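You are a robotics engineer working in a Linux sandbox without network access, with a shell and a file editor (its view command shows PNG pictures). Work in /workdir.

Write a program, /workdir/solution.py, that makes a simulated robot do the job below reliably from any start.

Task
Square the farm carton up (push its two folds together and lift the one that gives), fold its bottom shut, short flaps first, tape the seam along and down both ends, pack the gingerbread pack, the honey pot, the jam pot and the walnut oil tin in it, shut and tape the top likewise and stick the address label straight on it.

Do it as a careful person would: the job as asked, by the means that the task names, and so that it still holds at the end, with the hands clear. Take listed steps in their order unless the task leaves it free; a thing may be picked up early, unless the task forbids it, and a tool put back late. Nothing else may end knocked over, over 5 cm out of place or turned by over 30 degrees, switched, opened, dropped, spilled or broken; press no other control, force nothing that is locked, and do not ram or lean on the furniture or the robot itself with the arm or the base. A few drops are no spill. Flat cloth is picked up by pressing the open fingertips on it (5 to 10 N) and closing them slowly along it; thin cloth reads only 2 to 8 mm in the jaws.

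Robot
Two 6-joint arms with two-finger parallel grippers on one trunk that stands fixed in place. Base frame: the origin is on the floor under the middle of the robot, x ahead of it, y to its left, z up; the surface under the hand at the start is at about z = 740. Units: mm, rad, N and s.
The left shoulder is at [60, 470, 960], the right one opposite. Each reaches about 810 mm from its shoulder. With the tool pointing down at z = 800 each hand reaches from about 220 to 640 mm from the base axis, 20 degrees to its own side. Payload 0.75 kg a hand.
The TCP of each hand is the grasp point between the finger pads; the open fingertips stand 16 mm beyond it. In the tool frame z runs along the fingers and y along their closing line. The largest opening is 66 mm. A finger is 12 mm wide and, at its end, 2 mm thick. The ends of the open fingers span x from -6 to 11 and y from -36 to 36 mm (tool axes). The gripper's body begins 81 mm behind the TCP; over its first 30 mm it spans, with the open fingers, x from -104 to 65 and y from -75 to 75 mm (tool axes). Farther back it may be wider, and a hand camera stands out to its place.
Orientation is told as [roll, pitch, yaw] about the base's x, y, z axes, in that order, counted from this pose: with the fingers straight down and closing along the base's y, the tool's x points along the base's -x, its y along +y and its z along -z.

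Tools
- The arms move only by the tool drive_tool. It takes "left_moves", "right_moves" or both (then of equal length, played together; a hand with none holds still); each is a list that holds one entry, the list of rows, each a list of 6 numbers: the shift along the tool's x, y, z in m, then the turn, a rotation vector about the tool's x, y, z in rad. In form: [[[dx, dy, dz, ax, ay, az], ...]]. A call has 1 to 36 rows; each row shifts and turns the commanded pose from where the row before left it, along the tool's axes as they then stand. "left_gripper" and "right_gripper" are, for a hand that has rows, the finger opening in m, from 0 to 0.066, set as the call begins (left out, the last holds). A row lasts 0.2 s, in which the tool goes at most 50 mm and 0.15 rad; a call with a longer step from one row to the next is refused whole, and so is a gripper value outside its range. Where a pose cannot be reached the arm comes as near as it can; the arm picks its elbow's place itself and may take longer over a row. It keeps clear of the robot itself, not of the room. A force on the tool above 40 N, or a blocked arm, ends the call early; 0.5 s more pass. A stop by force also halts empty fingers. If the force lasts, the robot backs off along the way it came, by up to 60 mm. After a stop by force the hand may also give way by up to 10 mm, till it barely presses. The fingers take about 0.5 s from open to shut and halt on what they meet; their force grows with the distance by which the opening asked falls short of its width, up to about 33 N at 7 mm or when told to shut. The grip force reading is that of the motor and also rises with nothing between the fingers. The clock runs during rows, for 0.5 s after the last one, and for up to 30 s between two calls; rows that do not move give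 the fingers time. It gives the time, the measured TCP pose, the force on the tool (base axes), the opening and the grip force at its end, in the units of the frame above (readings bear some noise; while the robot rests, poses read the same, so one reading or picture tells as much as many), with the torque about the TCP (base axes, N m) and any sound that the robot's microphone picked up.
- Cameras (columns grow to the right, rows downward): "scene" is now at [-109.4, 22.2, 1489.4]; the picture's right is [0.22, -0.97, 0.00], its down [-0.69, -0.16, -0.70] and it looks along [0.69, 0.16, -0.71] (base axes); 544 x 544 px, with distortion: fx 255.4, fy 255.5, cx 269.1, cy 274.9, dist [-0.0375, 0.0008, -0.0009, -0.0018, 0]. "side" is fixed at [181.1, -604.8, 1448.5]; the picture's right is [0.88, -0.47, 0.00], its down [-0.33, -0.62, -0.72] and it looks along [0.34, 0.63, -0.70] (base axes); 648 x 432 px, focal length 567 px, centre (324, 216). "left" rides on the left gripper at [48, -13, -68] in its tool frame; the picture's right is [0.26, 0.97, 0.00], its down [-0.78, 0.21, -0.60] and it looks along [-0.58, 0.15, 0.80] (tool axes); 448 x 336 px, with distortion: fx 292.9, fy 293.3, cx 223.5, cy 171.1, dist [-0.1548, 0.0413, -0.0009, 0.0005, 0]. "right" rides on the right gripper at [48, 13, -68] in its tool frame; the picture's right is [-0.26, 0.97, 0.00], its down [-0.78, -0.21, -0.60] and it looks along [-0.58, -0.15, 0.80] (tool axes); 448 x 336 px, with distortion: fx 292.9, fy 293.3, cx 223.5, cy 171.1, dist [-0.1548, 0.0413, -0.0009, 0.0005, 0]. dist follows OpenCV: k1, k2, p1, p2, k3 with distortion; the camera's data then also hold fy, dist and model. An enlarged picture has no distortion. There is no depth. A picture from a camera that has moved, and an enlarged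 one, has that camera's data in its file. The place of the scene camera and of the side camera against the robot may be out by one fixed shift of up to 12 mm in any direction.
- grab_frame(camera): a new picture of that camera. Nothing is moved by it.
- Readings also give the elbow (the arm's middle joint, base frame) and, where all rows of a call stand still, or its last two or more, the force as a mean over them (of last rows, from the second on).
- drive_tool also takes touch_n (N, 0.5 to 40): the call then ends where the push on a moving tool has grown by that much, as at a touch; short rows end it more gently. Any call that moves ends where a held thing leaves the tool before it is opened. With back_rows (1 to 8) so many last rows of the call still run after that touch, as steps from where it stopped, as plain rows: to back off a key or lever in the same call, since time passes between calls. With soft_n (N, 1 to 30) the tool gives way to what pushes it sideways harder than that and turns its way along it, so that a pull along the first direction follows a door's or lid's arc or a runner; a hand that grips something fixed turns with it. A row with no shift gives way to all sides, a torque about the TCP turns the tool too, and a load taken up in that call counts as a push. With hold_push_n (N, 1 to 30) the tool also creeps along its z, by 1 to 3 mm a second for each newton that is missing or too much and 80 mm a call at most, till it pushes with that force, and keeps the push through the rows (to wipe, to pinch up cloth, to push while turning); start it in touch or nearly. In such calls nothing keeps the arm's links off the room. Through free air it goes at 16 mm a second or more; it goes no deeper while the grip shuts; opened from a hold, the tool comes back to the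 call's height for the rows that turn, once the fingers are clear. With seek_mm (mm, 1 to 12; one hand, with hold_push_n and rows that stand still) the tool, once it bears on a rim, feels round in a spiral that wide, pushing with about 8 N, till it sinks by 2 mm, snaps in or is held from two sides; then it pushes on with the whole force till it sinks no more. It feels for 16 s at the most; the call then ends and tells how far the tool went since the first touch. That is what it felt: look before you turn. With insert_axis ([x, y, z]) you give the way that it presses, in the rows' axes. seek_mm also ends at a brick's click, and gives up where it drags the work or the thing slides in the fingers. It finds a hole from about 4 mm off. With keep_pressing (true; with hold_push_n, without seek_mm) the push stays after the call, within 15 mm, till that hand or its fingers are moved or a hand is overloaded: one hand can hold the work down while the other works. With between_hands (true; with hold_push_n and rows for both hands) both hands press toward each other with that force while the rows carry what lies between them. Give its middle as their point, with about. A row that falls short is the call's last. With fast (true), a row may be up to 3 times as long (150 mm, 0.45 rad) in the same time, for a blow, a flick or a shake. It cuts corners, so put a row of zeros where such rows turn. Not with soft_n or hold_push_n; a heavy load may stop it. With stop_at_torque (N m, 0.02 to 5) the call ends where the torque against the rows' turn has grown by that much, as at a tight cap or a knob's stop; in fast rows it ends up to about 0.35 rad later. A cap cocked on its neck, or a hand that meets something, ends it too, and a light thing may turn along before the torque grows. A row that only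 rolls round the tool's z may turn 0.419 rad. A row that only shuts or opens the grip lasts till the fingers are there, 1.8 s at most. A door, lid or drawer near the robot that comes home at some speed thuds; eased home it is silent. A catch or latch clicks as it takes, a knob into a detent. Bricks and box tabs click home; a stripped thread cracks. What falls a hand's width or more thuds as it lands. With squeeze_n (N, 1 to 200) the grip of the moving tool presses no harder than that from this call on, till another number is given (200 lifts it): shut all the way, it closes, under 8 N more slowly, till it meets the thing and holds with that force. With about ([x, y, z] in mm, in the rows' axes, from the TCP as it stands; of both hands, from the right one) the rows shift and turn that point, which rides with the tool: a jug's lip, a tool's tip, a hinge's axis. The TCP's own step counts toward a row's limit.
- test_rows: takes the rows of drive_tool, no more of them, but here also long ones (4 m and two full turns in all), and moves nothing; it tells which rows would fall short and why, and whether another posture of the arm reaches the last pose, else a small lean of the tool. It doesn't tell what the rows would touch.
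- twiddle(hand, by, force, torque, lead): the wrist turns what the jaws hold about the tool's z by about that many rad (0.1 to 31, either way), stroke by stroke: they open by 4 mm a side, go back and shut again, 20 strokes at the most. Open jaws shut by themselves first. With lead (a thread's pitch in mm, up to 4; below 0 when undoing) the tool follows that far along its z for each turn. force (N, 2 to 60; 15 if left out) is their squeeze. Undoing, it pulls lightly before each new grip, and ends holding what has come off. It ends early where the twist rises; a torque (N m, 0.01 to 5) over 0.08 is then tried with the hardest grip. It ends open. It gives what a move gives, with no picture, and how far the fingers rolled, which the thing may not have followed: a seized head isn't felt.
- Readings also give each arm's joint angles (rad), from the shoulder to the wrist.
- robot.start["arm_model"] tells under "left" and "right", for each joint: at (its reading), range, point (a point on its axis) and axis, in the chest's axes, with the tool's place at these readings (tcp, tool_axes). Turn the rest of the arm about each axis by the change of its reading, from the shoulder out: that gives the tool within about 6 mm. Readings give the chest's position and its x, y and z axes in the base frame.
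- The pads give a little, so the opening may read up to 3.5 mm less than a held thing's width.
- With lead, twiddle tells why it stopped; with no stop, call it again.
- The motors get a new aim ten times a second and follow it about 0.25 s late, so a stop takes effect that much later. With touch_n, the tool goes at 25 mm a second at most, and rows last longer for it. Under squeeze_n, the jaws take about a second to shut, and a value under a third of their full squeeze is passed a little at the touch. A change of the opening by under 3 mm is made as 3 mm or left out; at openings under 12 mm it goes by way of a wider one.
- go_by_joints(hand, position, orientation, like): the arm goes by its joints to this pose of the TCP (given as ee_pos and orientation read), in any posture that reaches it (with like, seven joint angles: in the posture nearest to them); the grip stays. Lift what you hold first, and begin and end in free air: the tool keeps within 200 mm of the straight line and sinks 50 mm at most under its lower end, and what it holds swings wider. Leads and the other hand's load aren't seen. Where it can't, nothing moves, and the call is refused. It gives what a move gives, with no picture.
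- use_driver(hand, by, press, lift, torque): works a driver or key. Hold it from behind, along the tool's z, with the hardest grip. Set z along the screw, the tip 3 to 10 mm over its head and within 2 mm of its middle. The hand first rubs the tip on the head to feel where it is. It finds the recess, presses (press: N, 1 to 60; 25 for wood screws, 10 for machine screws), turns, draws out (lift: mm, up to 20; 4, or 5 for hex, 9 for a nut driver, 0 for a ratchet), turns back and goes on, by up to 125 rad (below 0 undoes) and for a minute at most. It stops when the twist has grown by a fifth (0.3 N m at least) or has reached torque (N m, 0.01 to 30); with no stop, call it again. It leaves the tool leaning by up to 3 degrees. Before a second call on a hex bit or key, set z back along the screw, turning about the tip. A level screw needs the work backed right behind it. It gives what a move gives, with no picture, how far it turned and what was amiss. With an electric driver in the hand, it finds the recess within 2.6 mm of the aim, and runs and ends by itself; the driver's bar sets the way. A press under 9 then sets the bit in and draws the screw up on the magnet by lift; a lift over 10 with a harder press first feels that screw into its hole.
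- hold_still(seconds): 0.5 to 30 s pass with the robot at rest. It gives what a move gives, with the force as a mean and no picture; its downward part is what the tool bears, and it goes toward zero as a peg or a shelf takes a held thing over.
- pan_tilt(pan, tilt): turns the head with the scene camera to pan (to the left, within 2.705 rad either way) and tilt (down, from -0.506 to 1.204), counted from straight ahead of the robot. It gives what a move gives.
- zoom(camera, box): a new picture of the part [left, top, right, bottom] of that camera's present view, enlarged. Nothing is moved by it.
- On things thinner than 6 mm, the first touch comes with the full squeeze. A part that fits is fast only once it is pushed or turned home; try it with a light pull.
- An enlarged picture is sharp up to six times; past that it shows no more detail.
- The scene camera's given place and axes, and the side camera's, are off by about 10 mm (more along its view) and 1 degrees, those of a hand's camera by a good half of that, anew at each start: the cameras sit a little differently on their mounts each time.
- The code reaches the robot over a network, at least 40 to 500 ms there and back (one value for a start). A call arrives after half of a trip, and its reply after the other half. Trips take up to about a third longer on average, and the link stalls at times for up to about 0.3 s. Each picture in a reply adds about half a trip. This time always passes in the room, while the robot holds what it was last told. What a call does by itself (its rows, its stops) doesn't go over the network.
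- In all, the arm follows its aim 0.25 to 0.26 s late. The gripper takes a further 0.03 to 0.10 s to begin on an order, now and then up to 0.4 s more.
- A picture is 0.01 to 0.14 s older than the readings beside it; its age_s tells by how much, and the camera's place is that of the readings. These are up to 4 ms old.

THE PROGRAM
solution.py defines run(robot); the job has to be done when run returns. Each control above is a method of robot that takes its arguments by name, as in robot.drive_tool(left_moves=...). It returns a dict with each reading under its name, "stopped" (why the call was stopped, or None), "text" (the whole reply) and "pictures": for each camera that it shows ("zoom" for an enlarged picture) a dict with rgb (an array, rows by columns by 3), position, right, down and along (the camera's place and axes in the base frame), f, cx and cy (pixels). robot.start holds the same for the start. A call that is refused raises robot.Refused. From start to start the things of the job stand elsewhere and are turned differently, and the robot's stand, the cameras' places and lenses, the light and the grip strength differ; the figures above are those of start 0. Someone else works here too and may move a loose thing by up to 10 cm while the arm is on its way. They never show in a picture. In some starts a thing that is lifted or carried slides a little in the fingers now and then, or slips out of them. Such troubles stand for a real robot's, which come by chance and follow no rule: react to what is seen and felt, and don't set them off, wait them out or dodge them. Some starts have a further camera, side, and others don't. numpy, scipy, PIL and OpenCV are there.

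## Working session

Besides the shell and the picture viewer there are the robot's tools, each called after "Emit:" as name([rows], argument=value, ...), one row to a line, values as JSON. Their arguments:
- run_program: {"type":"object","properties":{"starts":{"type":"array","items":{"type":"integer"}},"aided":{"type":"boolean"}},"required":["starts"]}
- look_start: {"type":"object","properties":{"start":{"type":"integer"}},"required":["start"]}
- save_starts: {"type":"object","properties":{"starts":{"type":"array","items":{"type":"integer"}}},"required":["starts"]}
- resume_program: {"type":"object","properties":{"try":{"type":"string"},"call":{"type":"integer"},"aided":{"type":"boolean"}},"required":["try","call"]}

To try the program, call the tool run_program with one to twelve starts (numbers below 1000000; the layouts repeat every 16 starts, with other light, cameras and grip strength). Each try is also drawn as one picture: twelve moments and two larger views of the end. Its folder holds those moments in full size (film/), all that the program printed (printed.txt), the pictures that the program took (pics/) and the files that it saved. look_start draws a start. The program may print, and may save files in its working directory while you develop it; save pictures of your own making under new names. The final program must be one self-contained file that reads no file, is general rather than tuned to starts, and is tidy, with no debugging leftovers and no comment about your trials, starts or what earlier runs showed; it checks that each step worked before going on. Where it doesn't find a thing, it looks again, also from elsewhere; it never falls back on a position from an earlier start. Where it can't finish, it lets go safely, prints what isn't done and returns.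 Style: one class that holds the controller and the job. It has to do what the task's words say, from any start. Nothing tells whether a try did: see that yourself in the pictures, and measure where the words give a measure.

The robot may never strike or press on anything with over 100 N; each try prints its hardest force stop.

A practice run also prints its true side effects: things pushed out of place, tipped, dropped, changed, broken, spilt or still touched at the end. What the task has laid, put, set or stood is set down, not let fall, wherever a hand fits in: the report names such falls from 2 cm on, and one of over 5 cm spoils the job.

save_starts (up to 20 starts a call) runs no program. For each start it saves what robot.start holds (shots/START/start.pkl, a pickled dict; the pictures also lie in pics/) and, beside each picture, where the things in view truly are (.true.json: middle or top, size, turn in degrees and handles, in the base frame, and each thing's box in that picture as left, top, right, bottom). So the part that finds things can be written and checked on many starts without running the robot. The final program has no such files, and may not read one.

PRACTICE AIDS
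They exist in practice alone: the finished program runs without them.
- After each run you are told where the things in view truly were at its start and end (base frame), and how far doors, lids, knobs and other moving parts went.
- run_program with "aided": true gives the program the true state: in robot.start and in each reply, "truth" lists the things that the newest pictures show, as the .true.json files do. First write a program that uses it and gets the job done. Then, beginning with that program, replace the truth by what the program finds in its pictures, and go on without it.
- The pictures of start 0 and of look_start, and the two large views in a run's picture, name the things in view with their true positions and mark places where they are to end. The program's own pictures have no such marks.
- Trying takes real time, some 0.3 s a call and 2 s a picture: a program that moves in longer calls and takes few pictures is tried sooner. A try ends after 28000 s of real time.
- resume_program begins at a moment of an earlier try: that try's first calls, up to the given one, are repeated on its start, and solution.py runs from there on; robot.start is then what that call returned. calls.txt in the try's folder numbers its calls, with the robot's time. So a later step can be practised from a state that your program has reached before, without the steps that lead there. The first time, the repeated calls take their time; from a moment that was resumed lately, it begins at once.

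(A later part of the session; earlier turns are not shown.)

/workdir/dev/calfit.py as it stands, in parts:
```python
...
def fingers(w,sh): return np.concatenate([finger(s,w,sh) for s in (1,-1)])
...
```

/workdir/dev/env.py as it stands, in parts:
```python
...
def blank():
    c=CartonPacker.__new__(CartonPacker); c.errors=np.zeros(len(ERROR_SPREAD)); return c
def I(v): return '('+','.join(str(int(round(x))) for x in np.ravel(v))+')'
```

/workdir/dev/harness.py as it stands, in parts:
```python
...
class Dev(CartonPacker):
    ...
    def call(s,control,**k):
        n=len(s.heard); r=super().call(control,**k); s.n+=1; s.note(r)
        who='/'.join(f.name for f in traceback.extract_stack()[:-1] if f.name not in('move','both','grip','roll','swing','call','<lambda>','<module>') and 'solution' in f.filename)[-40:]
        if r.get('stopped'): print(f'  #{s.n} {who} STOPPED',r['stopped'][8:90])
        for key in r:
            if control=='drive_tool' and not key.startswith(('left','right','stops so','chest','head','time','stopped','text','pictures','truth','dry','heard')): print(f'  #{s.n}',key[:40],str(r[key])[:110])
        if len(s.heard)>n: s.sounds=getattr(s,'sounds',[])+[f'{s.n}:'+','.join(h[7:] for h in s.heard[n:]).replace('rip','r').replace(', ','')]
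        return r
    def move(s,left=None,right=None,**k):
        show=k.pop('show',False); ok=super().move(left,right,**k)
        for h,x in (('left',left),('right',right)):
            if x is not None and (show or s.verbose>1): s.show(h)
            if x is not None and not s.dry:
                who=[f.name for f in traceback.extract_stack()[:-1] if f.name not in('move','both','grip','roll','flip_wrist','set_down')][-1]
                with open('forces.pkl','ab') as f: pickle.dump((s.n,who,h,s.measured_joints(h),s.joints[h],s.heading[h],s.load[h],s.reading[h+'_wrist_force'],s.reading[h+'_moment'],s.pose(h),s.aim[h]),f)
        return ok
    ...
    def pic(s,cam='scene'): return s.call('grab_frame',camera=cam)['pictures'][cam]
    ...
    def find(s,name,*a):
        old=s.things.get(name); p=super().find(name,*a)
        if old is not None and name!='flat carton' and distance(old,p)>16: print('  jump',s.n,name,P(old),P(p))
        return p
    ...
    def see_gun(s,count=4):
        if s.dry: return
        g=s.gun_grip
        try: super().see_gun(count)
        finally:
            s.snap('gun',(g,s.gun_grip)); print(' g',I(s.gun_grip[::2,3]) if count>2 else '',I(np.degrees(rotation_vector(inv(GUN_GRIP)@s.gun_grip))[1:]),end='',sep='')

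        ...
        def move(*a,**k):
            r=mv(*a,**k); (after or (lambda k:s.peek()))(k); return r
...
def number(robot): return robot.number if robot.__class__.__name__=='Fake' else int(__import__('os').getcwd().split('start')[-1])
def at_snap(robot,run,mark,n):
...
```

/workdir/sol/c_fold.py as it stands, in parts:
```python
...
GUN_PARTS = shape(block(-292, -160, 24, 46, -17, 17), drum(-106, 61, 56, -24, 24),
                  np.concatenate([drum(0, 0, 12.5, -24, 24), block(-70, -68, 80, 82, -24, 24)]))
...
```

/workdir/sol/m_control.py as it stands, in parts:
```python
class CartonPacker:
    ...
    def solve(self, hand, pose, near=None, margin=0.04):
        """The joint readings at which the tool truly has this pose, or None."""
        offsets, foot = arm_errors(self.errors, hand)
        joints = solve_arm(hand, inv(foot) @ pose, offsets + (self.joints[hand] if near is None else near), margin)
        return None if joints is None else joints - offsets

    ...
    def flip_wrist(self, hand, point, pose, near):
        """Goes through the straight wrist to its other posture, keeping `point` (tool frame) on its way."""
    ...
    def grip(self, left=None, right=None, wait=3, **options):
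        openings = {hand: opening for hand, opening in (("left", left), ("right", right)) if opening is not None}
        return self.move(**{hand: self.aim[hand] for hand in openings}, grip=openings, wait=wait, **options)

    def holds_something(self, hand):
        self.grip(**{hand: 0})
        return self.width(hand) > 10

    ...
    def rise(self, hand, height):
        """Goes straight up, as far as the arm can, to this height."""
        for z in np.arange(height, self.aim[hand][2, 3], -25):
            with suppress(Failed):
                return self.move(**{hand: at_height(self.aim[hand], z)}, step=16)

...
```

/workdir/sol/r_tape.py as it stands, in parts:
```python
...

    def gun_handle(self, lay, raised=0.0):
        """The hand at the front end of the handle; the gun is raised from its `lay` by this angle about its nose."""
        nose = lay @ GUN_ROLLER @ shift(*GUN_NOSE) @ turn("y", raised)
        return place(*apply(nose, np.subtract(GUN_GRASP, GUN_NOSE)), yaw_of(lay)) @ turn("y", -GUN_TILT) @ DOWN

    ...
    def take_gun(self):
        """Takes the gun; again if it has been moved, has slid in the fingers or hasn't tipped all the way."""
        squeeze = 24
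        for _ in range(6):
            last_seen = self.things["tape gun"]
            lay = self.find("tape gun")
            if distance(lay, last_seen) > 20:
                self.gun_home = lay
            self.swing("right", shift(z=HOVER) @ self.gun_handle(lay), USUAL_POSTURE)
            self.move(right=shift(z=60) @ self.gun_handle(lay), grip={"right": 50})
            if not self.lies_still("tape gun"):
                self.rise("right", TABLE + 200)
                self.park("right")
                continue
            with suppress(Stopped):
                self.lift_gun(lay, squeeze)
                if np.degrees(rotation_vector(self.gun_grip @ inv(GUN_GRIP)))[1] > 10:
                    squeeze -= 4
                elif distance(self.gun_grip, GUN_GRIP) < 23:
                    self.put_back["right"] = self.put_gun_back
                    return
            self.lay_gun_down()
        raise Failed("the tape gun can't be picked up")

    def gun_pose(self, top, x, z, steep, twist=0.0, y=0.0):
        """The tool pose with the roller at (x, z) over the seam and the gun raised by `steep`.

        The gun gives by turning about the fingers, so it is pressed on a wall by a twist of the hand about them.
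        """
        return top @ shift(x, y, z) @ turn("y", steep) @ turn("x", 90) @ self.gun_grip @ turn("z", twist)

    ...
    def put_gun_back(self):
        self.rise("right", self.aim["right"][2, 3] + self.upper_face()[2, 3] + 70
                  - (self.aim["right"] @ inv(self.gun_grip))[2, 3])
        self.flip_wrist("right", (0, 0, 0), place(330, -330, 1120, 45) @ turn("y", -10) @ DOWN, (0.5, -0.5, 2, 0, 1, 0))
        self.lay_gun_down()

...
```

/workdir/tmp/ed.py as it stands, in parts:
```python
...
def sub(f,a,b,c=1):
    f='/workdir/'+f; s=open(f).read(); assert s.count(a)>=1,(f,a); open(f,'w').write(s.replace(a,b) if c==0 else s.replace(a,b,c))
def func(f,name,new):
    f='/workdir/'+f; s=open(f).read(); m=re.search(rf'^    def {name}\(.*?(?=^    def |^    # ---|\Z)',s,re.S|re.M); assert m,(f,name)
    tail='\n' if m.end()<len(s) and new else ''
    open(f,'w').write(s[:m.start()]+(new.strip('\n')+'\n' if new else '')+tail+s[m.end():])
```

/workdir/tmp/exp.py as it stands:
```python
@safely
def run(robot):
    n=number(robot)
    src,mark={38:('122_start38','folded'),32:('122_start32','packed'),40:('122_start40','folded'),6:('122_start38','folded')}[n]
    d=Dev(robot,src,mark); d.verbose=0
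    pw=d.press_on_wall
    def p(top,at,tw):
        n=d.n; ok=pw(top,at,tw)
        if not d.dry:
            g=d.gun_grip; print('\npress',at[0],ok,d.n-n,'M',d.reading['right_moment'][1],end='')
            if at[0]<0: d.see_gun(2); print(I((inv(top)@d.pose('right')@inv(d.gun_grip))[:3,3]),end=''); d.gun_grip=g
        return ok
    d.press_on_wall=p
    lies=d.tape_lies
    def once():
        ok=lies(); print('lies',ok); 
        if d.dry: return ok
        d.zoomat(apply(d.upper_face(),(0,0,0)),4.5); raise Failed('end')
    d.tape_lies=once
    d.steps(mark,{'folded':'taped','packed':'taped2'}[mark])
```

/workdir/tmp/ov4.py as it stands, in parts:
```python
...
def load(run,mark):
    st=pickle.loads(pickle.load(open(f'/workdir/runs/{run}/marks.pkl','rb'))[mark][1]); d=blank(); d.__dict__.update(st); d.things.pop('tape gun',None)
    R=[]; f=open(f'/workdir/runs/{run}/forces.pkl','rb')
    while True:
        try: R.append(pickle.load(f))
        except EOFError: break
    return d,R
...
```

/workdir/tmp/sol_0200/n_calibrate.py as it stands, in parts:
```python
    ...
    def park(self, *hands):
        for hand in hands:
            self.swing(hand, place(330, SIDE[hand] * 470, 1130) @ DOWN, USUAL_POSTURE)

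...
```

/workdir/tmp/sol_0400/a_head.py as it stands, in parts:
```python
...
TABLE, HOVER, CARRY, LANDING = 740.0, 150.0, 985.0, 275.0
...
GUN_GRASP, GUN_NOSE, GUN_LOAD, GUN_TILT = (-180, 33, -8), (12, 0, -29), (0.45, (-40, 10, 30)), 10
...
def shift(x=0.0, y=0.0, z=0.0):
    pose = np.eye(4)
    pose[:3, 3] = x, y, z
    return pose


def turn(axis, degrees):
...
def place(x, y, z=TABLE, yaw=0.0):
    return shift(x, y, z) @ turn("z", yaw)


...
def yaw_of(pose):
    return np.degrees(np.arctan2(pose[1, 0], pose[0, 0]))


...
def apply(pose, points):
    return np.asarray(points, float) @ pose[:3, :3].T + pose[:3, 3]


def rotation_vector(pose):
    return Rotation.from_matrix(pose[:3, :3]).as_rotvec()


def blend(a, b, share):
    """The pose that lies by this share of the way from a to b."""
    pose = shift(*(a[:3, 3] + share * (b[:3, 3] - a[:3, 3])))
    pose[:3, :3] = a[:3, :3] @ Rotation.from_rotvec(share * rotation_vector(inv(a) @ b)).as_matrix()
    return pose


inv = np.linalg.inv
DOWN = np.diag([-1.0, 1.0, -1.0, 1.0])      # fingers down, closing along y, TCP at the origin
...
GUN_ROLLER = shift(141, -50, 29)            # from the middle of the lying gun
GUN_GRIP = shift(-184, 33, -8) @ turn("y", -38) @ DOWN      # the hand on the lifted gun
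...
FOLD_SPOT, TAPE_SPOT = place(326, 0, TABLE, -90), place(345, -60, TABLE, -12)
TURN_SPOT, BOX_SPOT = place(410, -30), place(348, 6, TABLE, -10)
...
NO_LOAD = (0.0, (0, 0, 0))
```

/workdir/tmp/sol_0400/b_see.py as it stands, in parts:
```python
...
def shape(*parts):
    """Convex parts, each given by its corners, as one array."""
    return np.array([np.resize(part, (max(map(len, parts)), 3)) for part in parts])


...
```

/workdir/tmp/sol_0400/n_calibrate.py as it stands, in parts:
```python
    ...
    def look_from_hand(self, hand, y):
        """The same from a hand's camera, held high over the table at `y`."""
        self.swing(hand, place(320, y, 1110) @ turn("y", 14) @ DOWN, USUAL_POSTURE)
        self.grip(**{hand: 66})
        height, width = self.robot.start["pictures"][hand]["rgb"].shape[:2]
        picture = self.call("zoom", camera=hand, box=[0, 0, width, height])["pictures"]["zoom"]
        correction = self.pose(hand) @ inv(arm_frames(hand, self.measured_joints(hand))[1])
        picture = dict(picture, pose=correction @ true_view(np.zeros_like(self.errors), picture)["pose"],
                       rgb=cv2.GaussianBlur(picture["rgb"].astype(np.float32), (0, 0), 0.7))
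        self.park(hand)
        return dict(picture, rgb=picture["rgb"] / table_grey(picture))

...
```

View /workdir/runs/134_start32/film/07_1228s.png

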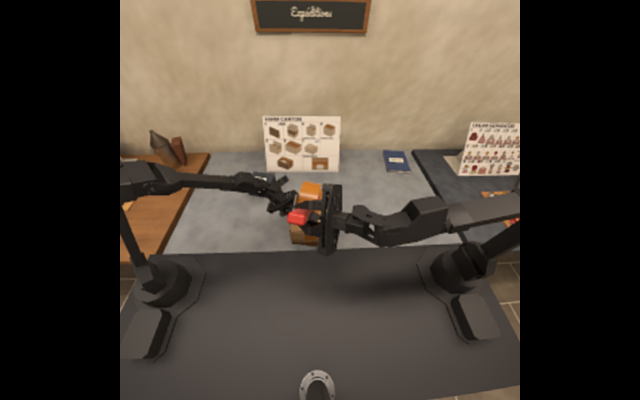

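```bash
cd /workdir && sed -n '150,200p' dev/harness.py; cat sol/c_fold.py | sed -n '35,71p'; grep -n "tape gun" -A8 sol/c_find.py | head -40; cat dev/env.py; cat tmp/gs.py tmp/z.py
```

```text
                return
            if k!='cal': s.mark(k)
        s.peek(); s.look((350,-20,850),230)
    def sync(s):
        if s.dry: return s
        s.reading.update(s.robot.start); s.take_measured()
        for h in SIDE: s.sent[h]=s.command_for(h,s.joints[h],s.heading[h])
        return s
def safely(f):
    def run(robot):
        try: f(robot)
        except Exception as e:
            if robot.__class__.__name__=='Fake': raise
            print('EXC',repr(e)[:150],[(t.name,t.lineno) for t in traceback.extract_tb(e.__traceback__)][1:6])
    return run
def number(robot): return robot.number if robot.__class__.__name__=='Fake' else int(__import__('os').getcwd().split('start')[-1])
def at_snap(robot,run,mark,n):
    import glob
    d=Dev(robot,run,mark); d.verbose=0; d.n=n
    for f in sorted(glob.glob(f'/workdir/runs/{run}/snap_*.pkl')):
        if int(f.split('snap_')[1][:3])>n: break
        tag,p,seen,off,extra,hands,things,e=pickle.load(open(f,'rb')); d.things=things
        if tag=='carton': d.carton=Carton(*extra[1]); d.load['right']=NO_LOAD
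        if tag=='gun': d.gun_grip=extra[1]; d.load['right']=GUN_LOAD
    if not d.dry: d.reading.update(robot.start)
    f=open(f'/workdir/runs/{run}/forces.pkl','rb')
    while True:
        try: k,who,h,qm,q,hd,load,F,M,p,a=pickle.load(f)
        except EOFError: break
        if k<=n: d.joints[h]=q; d.aim[h]=a; d.heading[h]=hd; d.sent[h]=d.command_for(h,q,hd)
    return d
def gun_probe(d,top):
    def r(*p,**k):
        d.heard.clear(); d.roll(top,*p,**dict(dict(step=6,wait=1),**k)); h=[x[7:] for x in d.heard]
        if d.dry: return h
        g=d.gun_grip; F,M=d.reading['right_wrist_force'],d.reading['right_moment']; pic=d.look(apply(d.pose('right')@inv(g),(-110,30,0)),170); g2,m=fit_gun(pic,d.evidence(pic,'red','tape'),d.pose('right'),g); d.snap('probe',(g,g2,top)); t=d.seen.get('red tape gun'); T=inv(top)@d.pose('right')
        print(p[-1],'est',I((T@inv(g))[:3,3]),'seen',I((T@inv(g2))[:3,3]),'rot',I(np.degrees(rotation_vector(g@inv(g2)))),'grip',I(g2[:3,3]),'F',I(F),'M',M[1],'w',d.width('right'),'%.2f'%m,t and I(apply(inv(d.pose('right')@inv(g)),d.centre('red tape gun'))),h); return h
    return r

    def worth(flaps):
        mask = paint(picture, carton_parts(carton._replace(flaps=flaps)))
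        return evidence[mask > 0].sum() - area * 2e-5 * np.square(np.subtract(flaps, expected.flaps)).sum()

    limp = POSTURES[carton.posture][1] == FLAP and min(carton.flaps[2:]) < 80
    for count, size in ((3, 2), (3 + limp, 0.5), (3 + limp, 0.15)):
        start = (*carton.pose[:2, 3], yaw_of(carton.pose), carton.corner)[:count]
        carton = placed(fit_shape(picture, evidence, lambda numbers: carton_parts(placed(numbers)), start,
                                  np.array([12, 12, 6, 8][:count]), (size,))[0])
        for i in np.flatnonzero(np.less(expected.flaps, 80)):
            angles = expected.flaps[i] + np.arange(-16, 17)
            carton = carton._replace(flaps=max(((*carton.flaps[:i], angle, *carton.flaps[i + 1:])
                                                for angle in angles), key=worth))
    mask = paint(picture, carton_parts(carton)) > 0
    patches = cv2.connectedComponents(np.uint8(evidence > 0.5))[1]
    joined = (patches > 0) & np.isin(patches, patches[mask])
    wrong = (joined & ~mask).sum() + (mask & (evidence < -0.8)).sum()
    return carton._replace(match=(joined.sum() - wrong) / max(1, joined.sum(), area / 3))


# The red and the orange parts of the tape gun, from its roller: the handle, the roll, and the tape round the roller.
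GUN_PARTS = shape(block(-292, -160, 24, 46, -17, 17), drum(-106, 61, 56, -24, 24),
                  np.concatenate([drum(0, 0, 12.5, -24, 24), block(-70, -68, 80, 82, -24, 24)]))


def fit_gun(picture, evidence, tool, grip, count):
    """The tool's pose in the frame of the gun, which may have turned and slid from `grip`."""
    def moved(numbers):
        pivot, twist, along, across = [*numbers, 0, 0, 0][:4]
        return shift(along, 0, across) @ grip @ turn("y", pivot) @ turn("z", twist)

    def parts_of(numbers):
        return apply(tool @ inv(moved(numbers)), GUN_PARTS)

    numbers, covered = fit_shape(picture, evidence, parts_of, np.zeros(count), np.array([4, 4, 8, 6][:count]), (1.5, 0.5, 0.15))
    return moved(numbers), covered / max(1, paint(picture, parts_of(numbers)).sum())
25:    "tape gun": ("red", shape(drum(35, 11, 37.5, 56, 56), block(-151, -26, -25, -3, 11, 47)), 360),
26-    "label": ("white", shape(rectangle(-50, 50, -32, 32, 75)), 180),
27-    "poster": ("white", shape(apply(turn("y", -63.5), rectangle(0, 302, -210, 210, 0))), 360),
28-    "flat carton": ("card", shape(block(-136, 136, -190, 190, 0, 10)), 180),
29-}
30-
31-# What tells the two ways round apart: the feeder behind the label, the print on the carton's long wall.
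32-MARKS = {"label": (("dark",), shape(block(-26, 92, -60, 60, 0, 75))),
33-         "flat carton": (("ink", "red"), shape(rectangle(-50, 50, -180, -10, 10)))}
import pickle,glob,numpy as np,cv2,sys,time,json
exec(''.join(open(f).read() for f in sorted(glob.glob('/workdir/sol/[a-y]_*.py')))); np.set_printoptions(precision=2,suppress=True,linewidth=200)
def f32(p): return dict(p,rgb=p['rgb'].astype(np.float32))
def img(p): return np.clip(p['rgb']*130,0,255).astype(np.uint8).copy()
def draw(im,p,faces,c=(0,255,255)):
    for f in project(p,faces): cv2.polylines(im,[np.round(f*16).astype(np.int32)],True,c,1,cv2.LINE_AA,4)
    return im
def sheet(T,cols=4,w=375,name='m'):
    T=[cv2.resize(t,(w,w*t.shape[0]//t.shape[1]),interpolation=cv2.INTER_AREA) for t in T]; T+=[T[0]*0]*(-len(T)%cols)
    cv2.imwrite(f'/workdir/tmp/{name}.png',np.vstack([np.hstack(T[i:i+cols]) for i in range(0,len(T),cols)])[...,::-1])
def blank():
    c=CartonPacker.__new__(CartonPacker); c.errors=np.zeros(len(ERROR_SPREAD)); return c
def I(v): return '('+','.join(str(int(round(x))) for x in np.ravel(v))+')'
# gs.py RUN : sheet of the gun fits (before: cyan, after: green)
exec(open('/workdir/dev/env.py').read()); T=[]
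for f in sorted(glob.glob(f'/workdir/runs/{sys.argv[1]}/snap_*_gun.pkl'))[int(sys.argv[2]):int(sys.argv[3])]:
    tag,p,seen,off,(g,g2),hands,things,e=pickle.load(open(f,'rb')); p=f32(p); im=img(p); tool=hands['right'][0]
    for gg,c in ((g,(0,255,255)),(g2,(0,255,0))):
        G=tool@inv(gg); draw(im,p,apply(G,[[(12.5*cos(a),12.5*sin(a),z) for a in range(0,360,20)] for z in (-24,24)]),c); draw(im,p,apply(G,[[(-106+56*cos(a),61+56*sin(a),z) for a in range(0,360,20)] for z in (-24,24)]),c); draw(im,p,apply(G,[rectangle(-292,-160,24,24,-17)[[0,1]].tolist()+rectangle(-292,-160,24,24,17)[[1,0]].tolist()]),c)
    t=seen.get('red tape gun'); print(f[-12:],t and I(apply(inv(tool@inv(g2)),np.add(t['centre'],(*off,0)))))
    T.append(im[:,100:450])
sheet(T,len(T),min(440,1400//len(T)))
import glob,sys
from PIL import Image
# z.py n cols [width]: sheet of the last n zoom pictures of the last run
D=sorted(glob.glob('/workdir/runs/*'))[-1] if len(sys.argv)<5 else sorted(glob.glob('/workdir/runs/'+sys.argv[4]+'*'))[-1]
n,c=int(sys.argv[1]),int(sys.argv[2]); w=int(sys.argv[3]) if len(sys.argv)>3 else 1400//c
fs=sorted(glob.glob(D+'/pics/*zoom*.png'),key=lambda f:int(f.split('/')[-1].split('_')[0]))[-n:]
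im=Image.new('RGB',(w*c,w*-(-len(fs)//c)))
for i,f in enumerate(fs):
    a=Image.open(f); m=min(a.size); a=a.crop(((a.width-m)//2,(a.height-m)//2,(a.width+m)//2,(a.height+m)//2)); im.paste(a.resize((w,w),Image.LANCZOS),(i%c*w,i//c*w))
im.save('/workdir/tmp/m.png'); print(D,len(fs))
```

```bash
cd /workdir && cat > tmp/tq.py <<'E'
exec(open('/workdir/dev/env.py').read())
c=blank(); c.gun_grip=GUN_GRIP; c.load={'right':GUN_LOAD}
com=apply(inv(GUN_GRIP),(-105,45,0))
def tq(p): return np.cross(p[:3,:3]@com,(0,0,-1))@p[:3,1]/np.hypot(com[0],com[2])
for top in (TAPE_SPOT@shift(z=192),BOX_SPOT@shift(z=113)):
  for tgt,near in [(place(330,-330,1120,45)@turn('y',-10)@DOWN,(0.5,-0.5,2,0,1,0)),(place(330,-330,1120,45)@turn('y',15)@DOWN,(0.5,-0.5,2,0,1,0)),(place(330,-330,1120,45)@turn('y',25)@DOWN,(0.5,-0.5,2,0,1,0)),
     (place(380,-330,1080,30)@turn('y',20)@turn('x',25)@DOWN,(0.5,-0.5,2,0,1,0)),(place(380,-330,1080,20)@turn('x',40)@turn('y',15)@DOWN,(0.5,-0.5,2,0,1,0))]:
    p=c.gun_pose(top,-100,110,45); q=c.solve('right',p,np.array((1.7,0,2,1.8,-0.8,0.7)))
    c.aim={'right':p}; c.joints={'right':q}; out=[]
    c.move=lambda right,step: out.extend(right)
    c.flip_wrist('right',(0,0,0),tgt,near)
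    q2=c.solve('right',tgt,np.array(near))
    print(q,q2,'\n',np.array([tq(x) for x in out[::2]]),'low',I([apply(x@inv(GUN_GRIP),GUN_PARTS).reshape(-1,3)[:,2].min()-top[2,3] for x in out[::2]]))
E
python3 tmp/tq.py
```

```text
[ 1.67 -0.11  1.62  2.19 -0.94  0.22] [ 0.44 -0.28  1.67  0.06  1.58 -0.34] 
 [0.04 0.03 0.08 0.18 0.33 0.52 0.71 0.87 0.97 0.97] low (108,135,163,189,202,185,177,181,159,109)
[ 1.67 -0.11  1.62  2.19 -0.94  0.22] [ 0.52 -0.    1.4  -0.07  2.   -0.29] 
 [0.04 0.02 0.07 0.19 0.37 0.58 0.78 0.92 0.93 0.8 ] low (108,136,164,188,203,193,187,152,101,46)
[ 1.67 -0.11  1.62  2.19 -0.94  0.22] [ 0.54  0.1   1.31 -0.12  2.16 -0.29] 
 [0.03 0.01 0.07 0.2  0.39 0.61 0.81 0.92 0.89 0.7 ] low (108,137,166,188,201,197,176,135,81,27)
[ 1.67 -0.11  1.62  2.19 -0.94  0.22] [ 0.23  0.23  1.3   0.36  2.04 -0.12] 
 [0.04 0.   0.03 0.1  0.23 0.38 0.54 0.65 0.68 0.61] low (103,116,132,142,144,135,113,78,35,-9)
[ 1.67 -0.11  1.62  2.19 -0.94  0.22] [ 0.1   0.18  1.44  0.62  1.94 -0.24] 
 [0.04 0.01 0.02 0.08 0.18 0.31 0.44 0.54 0.58 0.56] low (102,113,127,137,141,135,119,90,54,15)
[ 1.64  0.09  1.65  2.05 -0.76  0.43] [ 0.44 -0.28  1.67  0.06  1.58 -0.34] 
 [0.07 0.1  0.16 0.27 0.41 0.57 0.74 0.89 0.97 0.96] low (110,136,163,190,214,232,240,234,214,180)
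[ 1.64  0.09  1.65  2.05 -0.76  0.43] [ 0.52 -0.    1.4  -0.07  2.   -0.29] 
 [0.06 0.09 0.16 0.28 0.44 0.62 0.8  0.9  0.91 0.79] low (110,136,162,185,204,214,209,190,157,118)
[ 1.64  0.09  1.65  2.05 -0.76  0.43] [ 0.54  0.1   1.31 -0.12  2.16 -0.29] 
 [0.06 0.08 0.16 0.28 0.45 0.64 0.81 0.89 0.86 0.68] low (110,136,161,184,201,207,198,174,137,99)
[ 1.64  0.09  1.65  2.05 -0.76  0.43] [ 0.23  0.23  1.3   0.36  2.04 -0.12] 
 [0.06 0.07 0.1  0.18 0.28 0.41 0.53 0.62 0.65 0.6 ] low (105,118,131,142,148,147,138,118,92,63)
[ 1.64  0.09  1.65  2.05 -0.76  0.43] [ 0.1   0.18  1.44  0.62  1.94 -0.24] 
 [0.07 0.07 0.1  0.15 0.23 0.33 0.43 0.51 0.56 0.55] low (104,116,128,139,146,148,143,130,110,87)
```

```bash
cd /workdir && grep -h "STOPPED" runs/122_start32/printed.txt runs/122_start41/printed.txt runs/130_start32/printed.txt | cut -c1-170; python3 - <<'E'
exec(open('/workdir/dev/env.py').read())
for r,lo,hi in (('130_start32',596,606),('122_start32',580,590),('122_start41',485,495),('134_start32',603,610)):
    f=open(f'runs/{r}/forces.pkl','rb'); print(r,end=' ')
    while True:
        try: n,who,h,qm,q,hd,load,F,M,p,a=pickle.load(f)
        except EOFError: break
        if lo<=n<=hi: print(n,who,h[0],end='; ')
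    print()
E
cat tmp/ed.py
```

```text
  #105 square_up/make_room/move_aside/pick/pick STOPPED in row 6 (right hand): the held thing left the tool; the commanded pose is now the
== over 433   #449 run/run/steps/pack_all/pack/pick/pick STOPPED in row 6 (left hand): the held thing left the tool; the commanded pose is now the 
  #509 run/run/steps/pack_all/pack/pick/pick STOPPED in row 5 (left hand): the force on the tool passed its limit at 40 N (the readings
== packed 529  gun (-180,33,-13) (0,2,2)  gun (-192,33,-5) (0,1,-1)   #586 teps/seal/tape/put_gun_back/lay_gun_down STOPPED in row 7 (right hand): the held thing left the
== over 361 == packed 437  gun (-176,33,-14) (0,3,1)  gun (-194,33,-8) (0,2,0)   #491 teps/seal/tape/put_gun_back/lay_gun_down STOPPED in row 8 (right hand): the held thi
 598 (-117, -48, 31, 24, 7) (-84,9,14) M -0.61  (-141,49,9)  #602 teps/seal/tape/put_gun_back/lay_gun_down STOPPED in row 9 (right hand): the held thing left the tool; th
130_start32 597 r r; 599 r r; 600 put_gun_back r; 601 holds_something r; 603 holds_something r; 604 lay_gun_down r; 605 rise r; 
122_start32 580 press_on_wall r; 581 press_on_wall r; 582 lay_tape r; 583 lay_tape r; 584 put_gun_back r; 585 holds_something r; 587 holds_something r; 588 lay_gun_down r; 589 rise r; 
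122_start41 485 lay_tape r; 486 press_on_wall r; 487 lay_tape r; 488 lay_tape r; 489 put_gun_back r; 490 holds_something r; 492 holds_something r; 493 lay_gun_down r; 494 rise r; 
134_start32 603 press_on_wall r; 605 end_tape r; 606 end_tape r; 607 end_tape r; 608 put_gun_back r; 609 holds_something r; 610 lay_gun_down r; 
import re
def sub(f,a,b,c=1):
    f='/workdir/'+f; s=open(f).read(); assert s.count(a)>=1,(f,a); open(f,'w').write(s.replace(a,b) if c==0 else s.replace(a,b,c))
def func(f,name,new):
    f='/workdir/'+f; s=open(f).read(); m=re.search(rf'^    def {name}\(.*?(?=^    def |^    # ---|\Z)',s,re.S|re.M); assert m,(f,name)
    tail='\n' if m.end()<len(s) and new else ''
    open(f,'w').write(s[:m.start()]+(new.strip('\n')+'\n' if new else '')+tail+s[m.end():])
```

```bash
cd /workdir && cp -r sol tmp/sol_0600 && python3 - <<'E'
exec(open('/workdir/tmp/ed.py').read())
func('sol/r_tape.py','gun_handle','''
    def gun_handle(self, lay, raised=0.0, rolled=0.0, grasp=GUN_GRASP):
        """The hand on the handle of the gun, which is raised and rolled from its `lay` by these angles about its nose."""
        nose = lay @ GUN_ROLLER @ shift(*GUN_NOSE) @ turn("y", raised) @ turn("x", rolled)
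        return nose @ shift(*np.subtract(grasp, GUN_NOSE)) @ turn("y", -GUN_TILT - raised) @ DOWN

    def gun_pivot(self):
        """How far the gun is from having tipped against the hand."""
        return np.degrees(rotation_vector(self.gun_grip @ inv(GUN_GRIP)))[1]
''')
sub('sol/r_tape.py','if np.degrees(rotation_vector(self.gun_grip @ inv(GUN_GRIP)))[1] > 10:','if self.gun_pivot() > 10:')
func('sol/r_tape.py','lay_gun_down','''
    def lower_gun(self):
        """Brings the gun down half upright, so that it can't tip out of the fingers, and lays it over on its nose."""
        self.move(right=shift(z=90) @ self.gun_handle(self.gun_home, 28, 55), wait=1)
        with suppress(Stopped):
            self.see_gun()
        hanging, grasp = max(10, 28 - self.gun_pivot()), np.maximum(self.gun_grip[:3, 3], (-np.inf, 0, GUN_GRASP[2]))
        self.move(right=shift(z=25) @ self.gun_handle(self.gun_home, hanging, 55, grasp), step=18)
        self.move(right=self.gun_handle(self.gun_home, hanging, 55, grasp), step=8)
        self.move(right=[self.gun_handle(self.gun_home, hanging, rolled, grasp) for rolled in (44, 33, 22, 11)]
                  + [self.gun_handle(self.gun_home, raised, 0, grasp) for raised in np.linspace(hanging, 0, 7)], step=9, wait=1)

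    def lay_gun_down(self):
        """Lays the gun in its place, unless it has already left the fingers."""
        for _ in range(3):
            with suppress(Stopped):
                if "tape gun" not in self.things and self.holds_something("right"):
                    self.lower_gun()
                break
        self.load["right"], self.things["tape gun"] = NO_LOAD, self.gun_home
        self.put_back.pop("right", None)
        self.grip(right=50, squeeze_n=200)
        self.rise("right", max(self.aim["right"][2, 3] + 30, TABLE + 200))
        self.park("right")
        self.find("tape gun")
''')
sub('sol/r_tape.py','''self.flip_wrist("right", (0, 0, 0), place(330, -330, 1120, 45) @ turn("y", -10) @ DOWN, (0.5, -0.5, 2, 0, 1, 0))''',
'''self.flip_wrist("right", (0, 0, 0), place(380, -330, 1080, 20) @ turn("x", 50) @ DOWN, (0.1, 0, 1.6, 0.8, 1.6, -0.3))''')
sub('sol/n_calibrate.py','''        height, width = self.robot.start["pictures"][hand]["rgb"].shape[:2]
''','''        height, width = self.call("grab_frame", camera=hand)["pictures"][hand]["rgb"].shape[:2]
''')
E
cat > tmp/tq.py <<'E'
exec(open('/workdir/dev/env.py').read())
c=blank(); c.gun_grip=GUN_GRIP; c.load={'right':GUN_LOAD}
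com=apply(inv(GUN_GRIP),(-105,45,0))
def tq(p): return np.cross(p[:3,:3]@com,(0,0,-1))@p[:3,1]/np.hypot(com[0],com[2])
L=pickle.load(open('/workdir/dev/lay.pkl','rb'))
tgt,near=place(380, -330, 1080, 20) @ turn("x", 50) @ DOWN, (0.1, 0, 1.6, 0.8, 1.6, -0.3)
for top in (TAPE_SPOT@shift(z=192),BOX_SPOT@shift(z=113)):
    p=c.gun_pose(top,-100,110,45); q=c.solve('right',p,np.array((1.7,0,2,1.8,-0.8,0.7)))
    c.aim={'right':p}; c.joints={'right':q}; out=[]
    c.move=lambda right,step: out.extend(right)
    c.flip_wrist('right',(0,0,0),tgt,near)
    q2=c.solve('right',tgt,np.array(near))
    print(q,q2,'\n',np.array([tq(x) for x in out[::2]]),'low',I([apply(x@inv(GUN_GRIP),GUN_PARTS).reshape(-1,3)[:,2].min()-top[2,3] for x in out[::2]]),'y',I([apply(x@inv(GUN_GRIP),(0,0,0))[1] for x in out[::2]]))
for k in range(16):
    h=L[k]['tape gun']; print(k,I([*h[:2,3],yaw_of(h)]),*[c.solve('right',shift(z=z)@c.gun_handle(h,r,ro),q2) for z,r,ro in ((90,28,55),(0,28,55))],'%.2f'%tq(c.gun_handle(h,28,55)))
E
python3 tmp/tq.py
```

```text
[ 1.67 -0.11  1.62  2.19 -0.94  0.22] [-0.01  0.06  1.68  0.81  1.73 -0.36] 
 [0.05 0.02 0.03 0.08 0.16 0.26 0.38 0.48 0.54 0.56] low (101,112,124,135,140,140,130,109,80,47) y (-46,-59,-76,-98,-124,-151,-175,-195,-207,-216)
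[ 1.64  0.09  1.65  2.05 -0.76  0.43] [-0.01  0.06  1.68  0.81  1.73 -0.36] 
 [0.07 0.08 0.1  0.14 0.21 0.29 0.38 0.47 0.52 0.54] low (103,115,127,138,148,154,155,148,135,119) y (12,-8,-29,-54,-82,-113,-143,-171,-193,-212)
0 (455,-436,4) [-0.4   0.19  1.91  0.88  1.22 -0.32] [-0.4   0.38  1.99  0.98  1.06 -0.56] 0.55
1 (478,-558,6) [-0.63  0.45  1.51  0.78  1.49 -0.38] [-0.63  0.59  1.59  0.81  1.33 -0.54] 0.55
2 (498,-454,2) [-0.41  0.3   1.75  0.88  1.22 -0.25] [-0.41  0.46  1.83  0.97  1.07 -0.47] 0.55
3 (349,-500,-1) [-0.75 -0.02  2.19  0.81  1.33 -0.52] [-0.75  0.21  2.29  0.9   1.12 -0.78] 0.55
4 (414,-443,4) [-0.47  0.09  2.04  0.87  1.24 -0.39] [-0.47  0.3   2.13  0.98  1.06 -0.65] 0.55
5 (398,-516,10) [-0.65  0.22  1.87  0.76  1.45 -0.52] [-0.65  0.4   1.96  0.8   1.26 -0.72] 0.55
6 (398,-383,10) [-0.31  0.03  2.12  0.9   1.18 -0.37] [-0.31  0.25  2.22  1.03  1.01 -0.66] 0.55
7 (426,-564,6) [-0.71  0.33  1.69  0.76  1.49 -0.48] [-0.71  0.49  1.78  0.79  1.31 -0.65] 0.55
8 (466,-510,6) [-0.55  0.33  1.7   0.81  1.38 -0.37] [-0.55  0.49  1.79  0.87  1.21 -0.56] 0.55
9 (466,-489,-9) [-0.53  0.16  1.95  0.92  1.14 -0.27] [-0.53  0.35  2.04  1.05  0.99 -0.54] 0.55
10 (430,-586,-8) [-0.79  0.26  1.81  0.82  1.35 -0.39] [-0.79  0.43  1.9   0.89  1.18 -0.6 ] 0.55
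11 (344,-482,-8) [-0.74 -0.14  2.32  0.87  1.24 -0.46] [-0.74  0.12  2.43  1.01  1.02 -0.78] 0.55
12 (422,-518,5) [-0.63  0.23  1.85  0.8   1.39 -0.45] [-0.63  0.41  1.94  0.85  1.21 -0.65] 0.55
13 (452,-415,5) [-0.35  0.17  1.94  0.9   1.19 -0.31] [-0.35  0.36  2.03  1.01  1.03 -0.56] 0.55
14 (529,-605,-4) [-0.66  0.56  1.31  0.81  1.44 -0.22] [-0.66  0.69  1.4   0.85  1.29 -0.39] 0.55
15 (462,-470,-4) [-0.49  0.17  1.93  0.9   1.17 -0.29] [-0.49  0.36  2.02  1.02  1.01 -0.55] 0.55
```

```bash
cd /workdir && grep -h "^607 " runs/134_start32/calls.txt; grep -h "^599 " runs/130_start32/calls.txt; grep -h "^488 " runs/122_start41/calls.txt; grep -h "^583 " runs/122_start32/calls.txt; cp tmp/exp.py tmp/exp_tape.py; dev/b 32 <<'E'
@safely
def run(robot):
    t=robot.start['time']; n=number(robot)
    C=[(1227.7,'134_start32',607),(0,'130_start32',599),(0,'122_start41',488),(0,'122_start32',583)]
    def tm(r,k): return float([l for l in open(f'/workdir/runs/{r}/calls.txt') if l.startswith(f'{k} ')][0].split()[1])
    _,r,k=min(C,key=lambda c:abs(tm(*c[1:])-t))
    d=at_snap(robot,r,'packed',k); d.things.pop('tape gun',None); d.w['right']=22; d.put_back['right']=d.put_gun_back
    d.verbose=2; d.put_gun_back(); d.verbose=0
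    print('gun',I((inv(d.gun_home)@d.things['tape gun'])[:2,3]),I(yaw_of(inv(d.gun_home)@d.things['tape gun'])))
E
```

```text
607 1227.7 s drive_tool
599 1200.3 s drive_tool
488 884.4 s drive_tool
583 1190.0 s drive_toolTraceback (most recent call last):
  File "/workdir/dev/dry2.py", line 4, in <module>
    st=pickle.load(open('/workdir/shots/%s/start.pkl'%(sys.argv[1] if len(sys.argv)>1 else 12),'rb'))
                   ~~~~^^^^^^^^^^^^^^^^^^^^^^^^^^^^^^^^^^^^^^^^^^^^^^^^^^^^^^^^^^^^^^^^^^^^^^^^^^^^^
FileNotFoundError: [Errno 2] No such file or directory: '/workdir/shots/32/start.pkl'
```

```bash
cd /workdir && cat dev/dry2.py; ls shots; dev/b 0 -r 2>&1 | tail
```

```text
import sys,re,pickle,os,io,contextlib,runpy,glob,json,traceback
import numpy as np
src=open('/workdir/solution.py').read(); G=runpy.run_path('/workdir/solution.py')
st=pickle.load(open('/workdir/shots/%s/start.pkl'%(sys.argv[1] if len(sys.argv)>1 else 12),'rb'))
st['truth']=[x for f in glob.glob('/workdir/shots/%s/pics/*.true.json'%(sys.argv[1] if len(sys.argv)>1 else 12)) for x in json.load(open(f))['things']]
class Fake:
    start=st; number=int(sys.argv[1])
    class Refused(Exception): pass
    def __getattr__(s,name):
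        def f(**k):
            r={'stopped':None,'text':'','dry':1}
            if 'camera' in k: r['pictures']={k['camera']:st['pictures'][k['camera']],'zoom':st['pictures'][k['camera']]}
            return r
        return f
os.chdir('/workdir/tmp'); out=io.StringIO()
try:
    with contextlib.redirect_stdout(out): G['run'](Fake())
    print('dry ok')
except Exception as e:
    tb=traceback.extract_tb(e.__traceback__); print('DRY FAIL',repr(e),[f'{t.name}:{t.line[:70]}' for t in tb[1:4]])
if len(sys.argv)>2: print(out.getvalue())
m=re.search(r"Dev\(robot,'(\w+)','(\w+)'\)",src)
if m: print('resume',m[1],pickle.load(open(f'/workdir/runs/{m[1]}/marks.pkl','rb'))[m[2]][0])
0
1
10
11
12
13
14
15
2
3
30
4
5
6
7
8
9
dry ok
```

Emit:
resume_program(try="134_start32", call=607, aided=true)

```text
start 32: the program ran to its end; ended at 1246 s after 10 calls; force stops 0; side effects: fp carton back top is still touched; picture: runs/135_start32/film.png
truly, at the start (base frame, mm): gingerbread pack middle [371.0, 338.0, 761.0], turned 119.0 degrees; farm carton inside top [365.0, -22.0, 823.0], turned -11.0 degrees; honey pot middle [317.0, -243.0, 769.0], turned 121.0 degrees; jam pot middle [632.0, -264.0, 769.0], turned -9.0 degrees; walnut oil tin middle [270.0, 254.0, 774.0], turned -99.0 degrees; address label middle [544.0, 269.0, 815.0], turned -104.0 degrees; farm carton left bottom flap middle [327.0, -58.0, 748.0], turned to 0.0 degrees (shut 90.0, open 0.0); farm carton front bottom flap middle [356.0, -68.0, 742.0], turned to 0.0 degrees (shut 90.0, open 0.0); farm carton left wall middle [346.0, 32.0, 748.0], turned to 2.0 degrees (shut 90.0, open 0.0); farm carton back bottom flap middle [513.0, -100.0, 751.0], turned to 0.0 degrees (shut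 90.0, open 0.0); farm carton left top flap middle [364.0, 123.0, 748.0], turned to 0.0 degrees (shut 90.0, open 0.0); farm carton back wall middle [532.0, -5.0, 751.0], turned to 178.0 degrees (shut 90.0, open 0.0); farm carton front top flap middle [394.0, 121.0, 742.0], turned to 0.0 degrees (shut 90.0, open 0.0); farm carton back top flap middle [551.0, 89.0, 751.0], turned to 0.0 degrees (shut 90.0, open 0.0); label feeder middle [576.0, 261.0, 777.0], turned -104.0 degrees; red tape gun middle [453.0, -437.0, 769.0], turned 4.0 degrees
truly, at the end (base frame, mm): farm carton middle [341.0, -90.0, 797.0], turned 171.0 degrees; gingerbread pack middle [412.0, -16.0, 768.0], turned 83.0 degrees; honey pot middle [356.0, 18.0, 772.0], turned 143.0 degrees; jam pot middle [347.0, -38.0, 772.0], turned -4.0 degrees; walnut oil tin middle [281.0, 5.0, 782.0], turned -9.0 degrees; address label middle [544.0, 269.0, 815.0], turned -104.0 degrees; farm carton back top flap middle [354.0, 32.0, 853.0], turned to 90.2 degrees (shut 90.0, open 0.0); farm carton right top flap middle [280.0, 3.0, 849.0], turned to 89.9 degrees (shut 90.0, open 0.0); farm carton back wall middle [360.0, 72.0, 797.0], turned to 92.2 degrees (shut 90.0, open 0.0); farm carton front top flap middle [347.0, -50.0, 853.0], turned to 90.0 degrees (shut 90.0, open 0.0); farm carton right wall middle [240.0, 8.0, 797.0], turned to 87.8 degrees (shut 90.0, open 0.0); farm carton left top flap middle [421.0, -21.0, 849.0], turned to 89.9 degrees (shut 90.0, open 0.0); farm carton right bottom flap middle [280.0, 3.0, 745.0], turned to 89.7 degrees (shut 90.0, open 0.0); farm carton front bottom flap middle [347.0, -50.0, 742.0], turned to 90.0 degrees (shut 90.0, open 0.0); farm carton left bottom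 flap middle [421.0, -21.0, 745.0], turned to 89.7 degrees (shut 90.0, open 0.0); farm carton left wall middle [461.0, -26.0, 797.0], turned to 87.8 degrees (shut 90.0, open 0.0)
truly, parts that move: farm carton left bottom flap turns from 90 (shut) to 0 (open) degrees: 0 at the start, 0 to 89.7 on the way, 89.7 at the end; farm carton front bottom flap turns from 90 (shut) to 0 (open) degrees: 0 at the start, 0 to 90 on the way, 90 at the end; farm carton left wall turns from 90 (shut) to 0 (open) degrees: 2 at the start, 2 to 87.8 on the way, 87.8 at the end; farm carton back bottom flap turns from 90 (shut) to 0 (open) degrees: 0 at the start, 0 to 90 on the way, 90 at the end; farm carton left top flap turns from 90 (shut) to 0 (open) degrees: 0 at the start, 0 to 111.9 on the way, 89.9 at the end; farm carton back wall turns from 90 (shut) to 0 (open) degrees: 178 at the start, 92.1 to 178 on the way, 92.2 at the end; farm carton front top flap turns from 90 (shut) to 0 (open) degrees: 0 at the start, -50.7 to 90.3 on the way, 90 at the end; farm carton back top flap turns from 90 (shut) to 0 (open) degrees: 0 at the start, -48.8 to 90.3 on the way, 90.2 at the end
#608 r p(382,-331,1080) e(2,-1,0) r(0,1,-1) F(-10,1,-7) w20.5
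#609 r p(383,-332,1080) e(3,-2,0) r(0,0,0) F(-9,1,-8) w20.5
  #610 /run/put_gun_back/lay_gun_down/lower_gun STOPPED in row 7 (right hand): the held thing left the tool; the commanded pose is now the
#611 r p(439,-430,1001) e(1,2,4) r(1,-1,0) F(2,0,-5) w0.0
#612 r p(438,-431,1000) e(0,0,3) r(0,-1,0) F(-1,-1,-2) w49.9
#613 r p(438,-432,1032) e(0,0,5) r(0,-1,0) F(1,0,-6) w49.9
  jump 617 tape gun (454,-432,4) (351,-250,-3)
gun (-90,189) (-8)
```

Emit:
resume_program(try="122_start41", call=488, aided=true)

```text
start 41: the program ran to its end; ended at 900 s after 8 calls; force stops 0; side effects: fp carton back top is still touched; picture: runs/136_start41/film.png
truly, at the start (base frame, mm): farm carton middle [438.0, 39.0, 742.0], turned -104.0 degrees; gingerbread pack middle [307.0, 352.0, 761.0], turned -106.0 degrees; farm carton inside top [390.0, 50.0, 823.0], turned -104.0 degrees; honey pot middle [291.0, -316.0, 769.0], turned -117.0 degrees; jam pot middle [568.0, -313.0, 769.0], turned -39.0 degrees; walnut oil tin middle [287.0, 227.0, 774.0], turned 71.0 degrees; address label middle [447.0, 257.0, 815.0], turned -76.0 degrees; farm carton back wall middle [400.0, -117.0, 751.0], turned to 178.0 degrees (shut 90.0, open 0.0); farm carton right wall middle [393.0, -146.0, 745.0], turned to 2.0 degrees (shut 90.0, open 0.0); farm carton back bottom flap middle [307.0, -94.0, 751.0], turned to 0.0 degrees (shut 90.0, open 0.0); farm carton right bottom flap middle [303.0, -124.0, 745.0], turned to -0.0 degrees (shut 90.0, open 0.0); farm carton back top flap middle [494.0, -140.0, 751.0], turned to 0.0 degrees (shut 90.0, open 0.0); label feeder middle [479.0, 265.0, 777.0], turned -76.0 degrees; farm carton left bottom flap middle [356.0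, 90.0, 748.0], turned to 0.0 degrees (shut 90.0, open 0.0); farm carton front bottom flap middle [345.0, 62.0, 742.0], turned to 0.0 degrees (shut 90.0, open 0.0); farm carton left wall middle [446.0, 68.0, 748.0], turned to 2.0 degrees (shut 90.0, open 0.0)
truly, at the end (base frame, mm): farm carton middle [347.0, -86.0, 797.0], turned 170.0 degrees; gingerbread pack middle [420.0, -15.0, 768.0], turned -101.0 degrees; farm carton inside top [361.0, -6.0, 748.0], turned 170.0 degrees; honey pot middle [364.0, 22.0, 772.0], turned -110.0 degrees; jam pot middle [355.0, -37.0, 772.0], turned -33.0 degrees; walnut oil tin middle [295.0, 5.0, 782.0], turned -10.0 degrees; address label middle [447.0, 257.0, 815.0], turned -76.0 degrees; farm carton back top flap middle [362.0, 36.0, 853.0], turned to 90.2 degrees (shut 90.0, open 0.0); farm carton right top flap middle [288.0, 8.0, 849.0], turned to 89.9 degrees (shut 90.0, open 0.0); farm carton back wall middle [369.0, 76.0, 797.0], turned to 92.1 degrees (shut 90.0, open 0.0); farm carton front top flap middle [354.0, -46.0, 853.0], turned to 90.2 degrees (shut 90.0, open 0.0); farm carton right wall middle [248.0, 13.0, 797.0], turned to 87.9 degrees (shut 90.0, open 0.0); farm carton left top flap middle [428.0, -18.0, 849.0], turned to 89.9 degrees (shut 90.0, open 0.0); farm carton back bottom flap middle [362.0, 36.0, 742.0], turned to 90.0 degrees (shut 90.0, open 0.0); farm carton right bottom flap middle [288.0, 8.0, 745.0], turned to 89.7 degrees (shut 90.0, open 0.0); farm carton front bottom flap middle [354.0, -46.0, 742.0], turned to 90.0 degrees (shut 90.0, open 0.0)
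truly, parts that move: farm carton back wall turns from 90 (shut) to 0 (open) degrees: 178 at the start, 49.9 to 178 on the way, 92.1 at the end; farm carton right wall turns from 90 (shut) to 0 (open) degrees: 2 at the start, 2 to 130.1 on the way, 87.9 at the end; farm carton back bottom flap turns from 90 (shut) to 0 (open) degrees: 0 at the start, -10.8 to 90.3 on the way, 90 at the end; farm carton right bottom flap turns from 90 (shut) to 0 (open) degrees: -0 at the start, -2 to 117.1 on the way, 89.7 at the end; farm carton back top flap turns from 90 (shut) to 0 (open) degrees: 0 at the start, -97.5 to 90.3 on the way, 90.2 at the end; farm carton left bottom flap turns from 90 (shut) to 0 (open) degrees: 0 at the start, 0 to 115.4 on the way, 89.7 at the end; farm carton front bottom flap turns from 90 (shut) to 0 (open) degrees: 0 at the start, -9.6 to 90.3 on the way, 90 at the end; farm carton left wall turns from 90 (shut) to 0 (open) degrees: 2 at the start, 2 to 130.1 on the way, 87.7 at the end
#489 r p(380,-331,1080) e(0,-1,0) r(0,0,-1) F(-10,0,-8) w22.8
#490 r p(381,-331,1080) e(1,-1,0) r(0,0,0) F(-10,0,-8) w22.8
  #491 /run/put_gun_back/lay_gun_down/lower_gun STOPPED in row 12 (right hand): the held thing left the tool; the commanded pose is now th
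#492 r p(461,-534,963) e(2,1,5) r(0,-1,0) F(1,0,-6) w0.0
#493 r p(459,-535,962) e(0,0,3) r(0,0,0) F(0,0,-4) w50.0
#494 r p(459,-535,995) e(1,-1,6) r(-1,-1,0) F(0,1,-7) w50.0
  jump 496 tape gun (463,-487,-9) (557,-450,-18)
gun (87,52) (-9)
```

```bash
cd /workdir && for r in 122_start32 122_start35 122_start38 122_start40 122_start41; do echo $r $(grep -o "gun ([-0-9,]*) ([-0-9,]*)\|#[0-9]* [a-z_/]* STOPPED in row [0-9]* (.....\? hand): the held" runs/$r/printed.txt | sed 's/gun //; s/ STOPPED.*//; s/ .*\// /' | tr '\n' ' '); done; dev/b 0 <<'E'
@safely
def run(robot):
    t=robot.start['time']; n=number(robot)
    C=[(1227.7,'134_start32',607),(0,'130_start32',599),(0,'122_start41',488),(0,'122_start32',583)]
    def tm(r,k): return float([l for l in open(f'/workdir/runs/{r}/calls.txt') if l.startswith(f'{k} ')][0].split()[1])
    _,r,k=min(C,key=lambda c:abs(tm(*c[1:])-t))
    d=at_snap(robot,r,'packed',k); d.things.pop('tape gun',None); d.w['right']=22; d.put_back['right']=d.put_gun_back
    d.see_gun(); d.pic('right')
    d.flip_wrist("right", (0, 0, 0), place(380, -330, 1080, 20) @ turn("x", 50) @ DOWN, (0.1, 0, 1.6, 0.8, 1.6, -0.3))
    d.see_gun(); d.pic('right')
    a,b=d.aim['right'],shift(z=90) @ d.gun_handle(d.gun_home, 28, 55)
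    for s in (0.33,0.66,1):
        d.move(right=blend(a,b,s),show=True); d.see_gun(); d.pic('right')
E
```

```text
122_start32 #105 pick (-181,33,-14) (0,3,1) (-188,33,-10) (0,4,-1) #449 pick (-180,33,-13) (0,2,2) (-192,33,-5) (0,1,-1) #586 lay_gun_down (454,-432,4) (395,-410,17) (-179,33,-13) (0,5,-3) (-188,33,-10) (0,4,-1) (-183,33,-13) (0,3,2) (-189,33,-10) (0,4,-1) (-179,33,-14) (0,3,2) (-192,33,-4) (0,0,-1)
122_start35 (-184,33,-13) (0,3,1) (-191,33,-7) (0,1,0) (-184,33,-14) (0,3,1) (-191,33,-11) (0,4,1)
122_start38 (-182,33,-14) (0,3,0) (-188,33,-10) (0,4,-1) (-181,33,-15) (0,3,1) (-188,33,-11) (0,4,-1) (-181,33,-15) (0,3,0) (-188,33,-10) (0,4,-1) (-181,33,-14) (0,3,0) (-189,33,-10) (0,4,-1)
122_start40 (-183,33,19) (0,-2,-4) (468,-509,5) (483,-504,5) (-182,33,-12) (0,3,0) (-191,33,-11) (0,5,-1) (-181,33,-12) (0,3,1) (-195,33,-7) (0,1,-1) (-182,33,-11) (0,3,0) (-192,33,-11) (0,5,-1)
122_start41 (-178,33,-14) (0,3,1) (-192,33,-9) (0,3,-1) (-176,33,-14) (0,3,1) (-194,33,-8) (0,2,0) #491 lay_gun_down (463,-487,-9) (409,-477,10) (-176,33,-11) (0,5,-4)
dry ok
```

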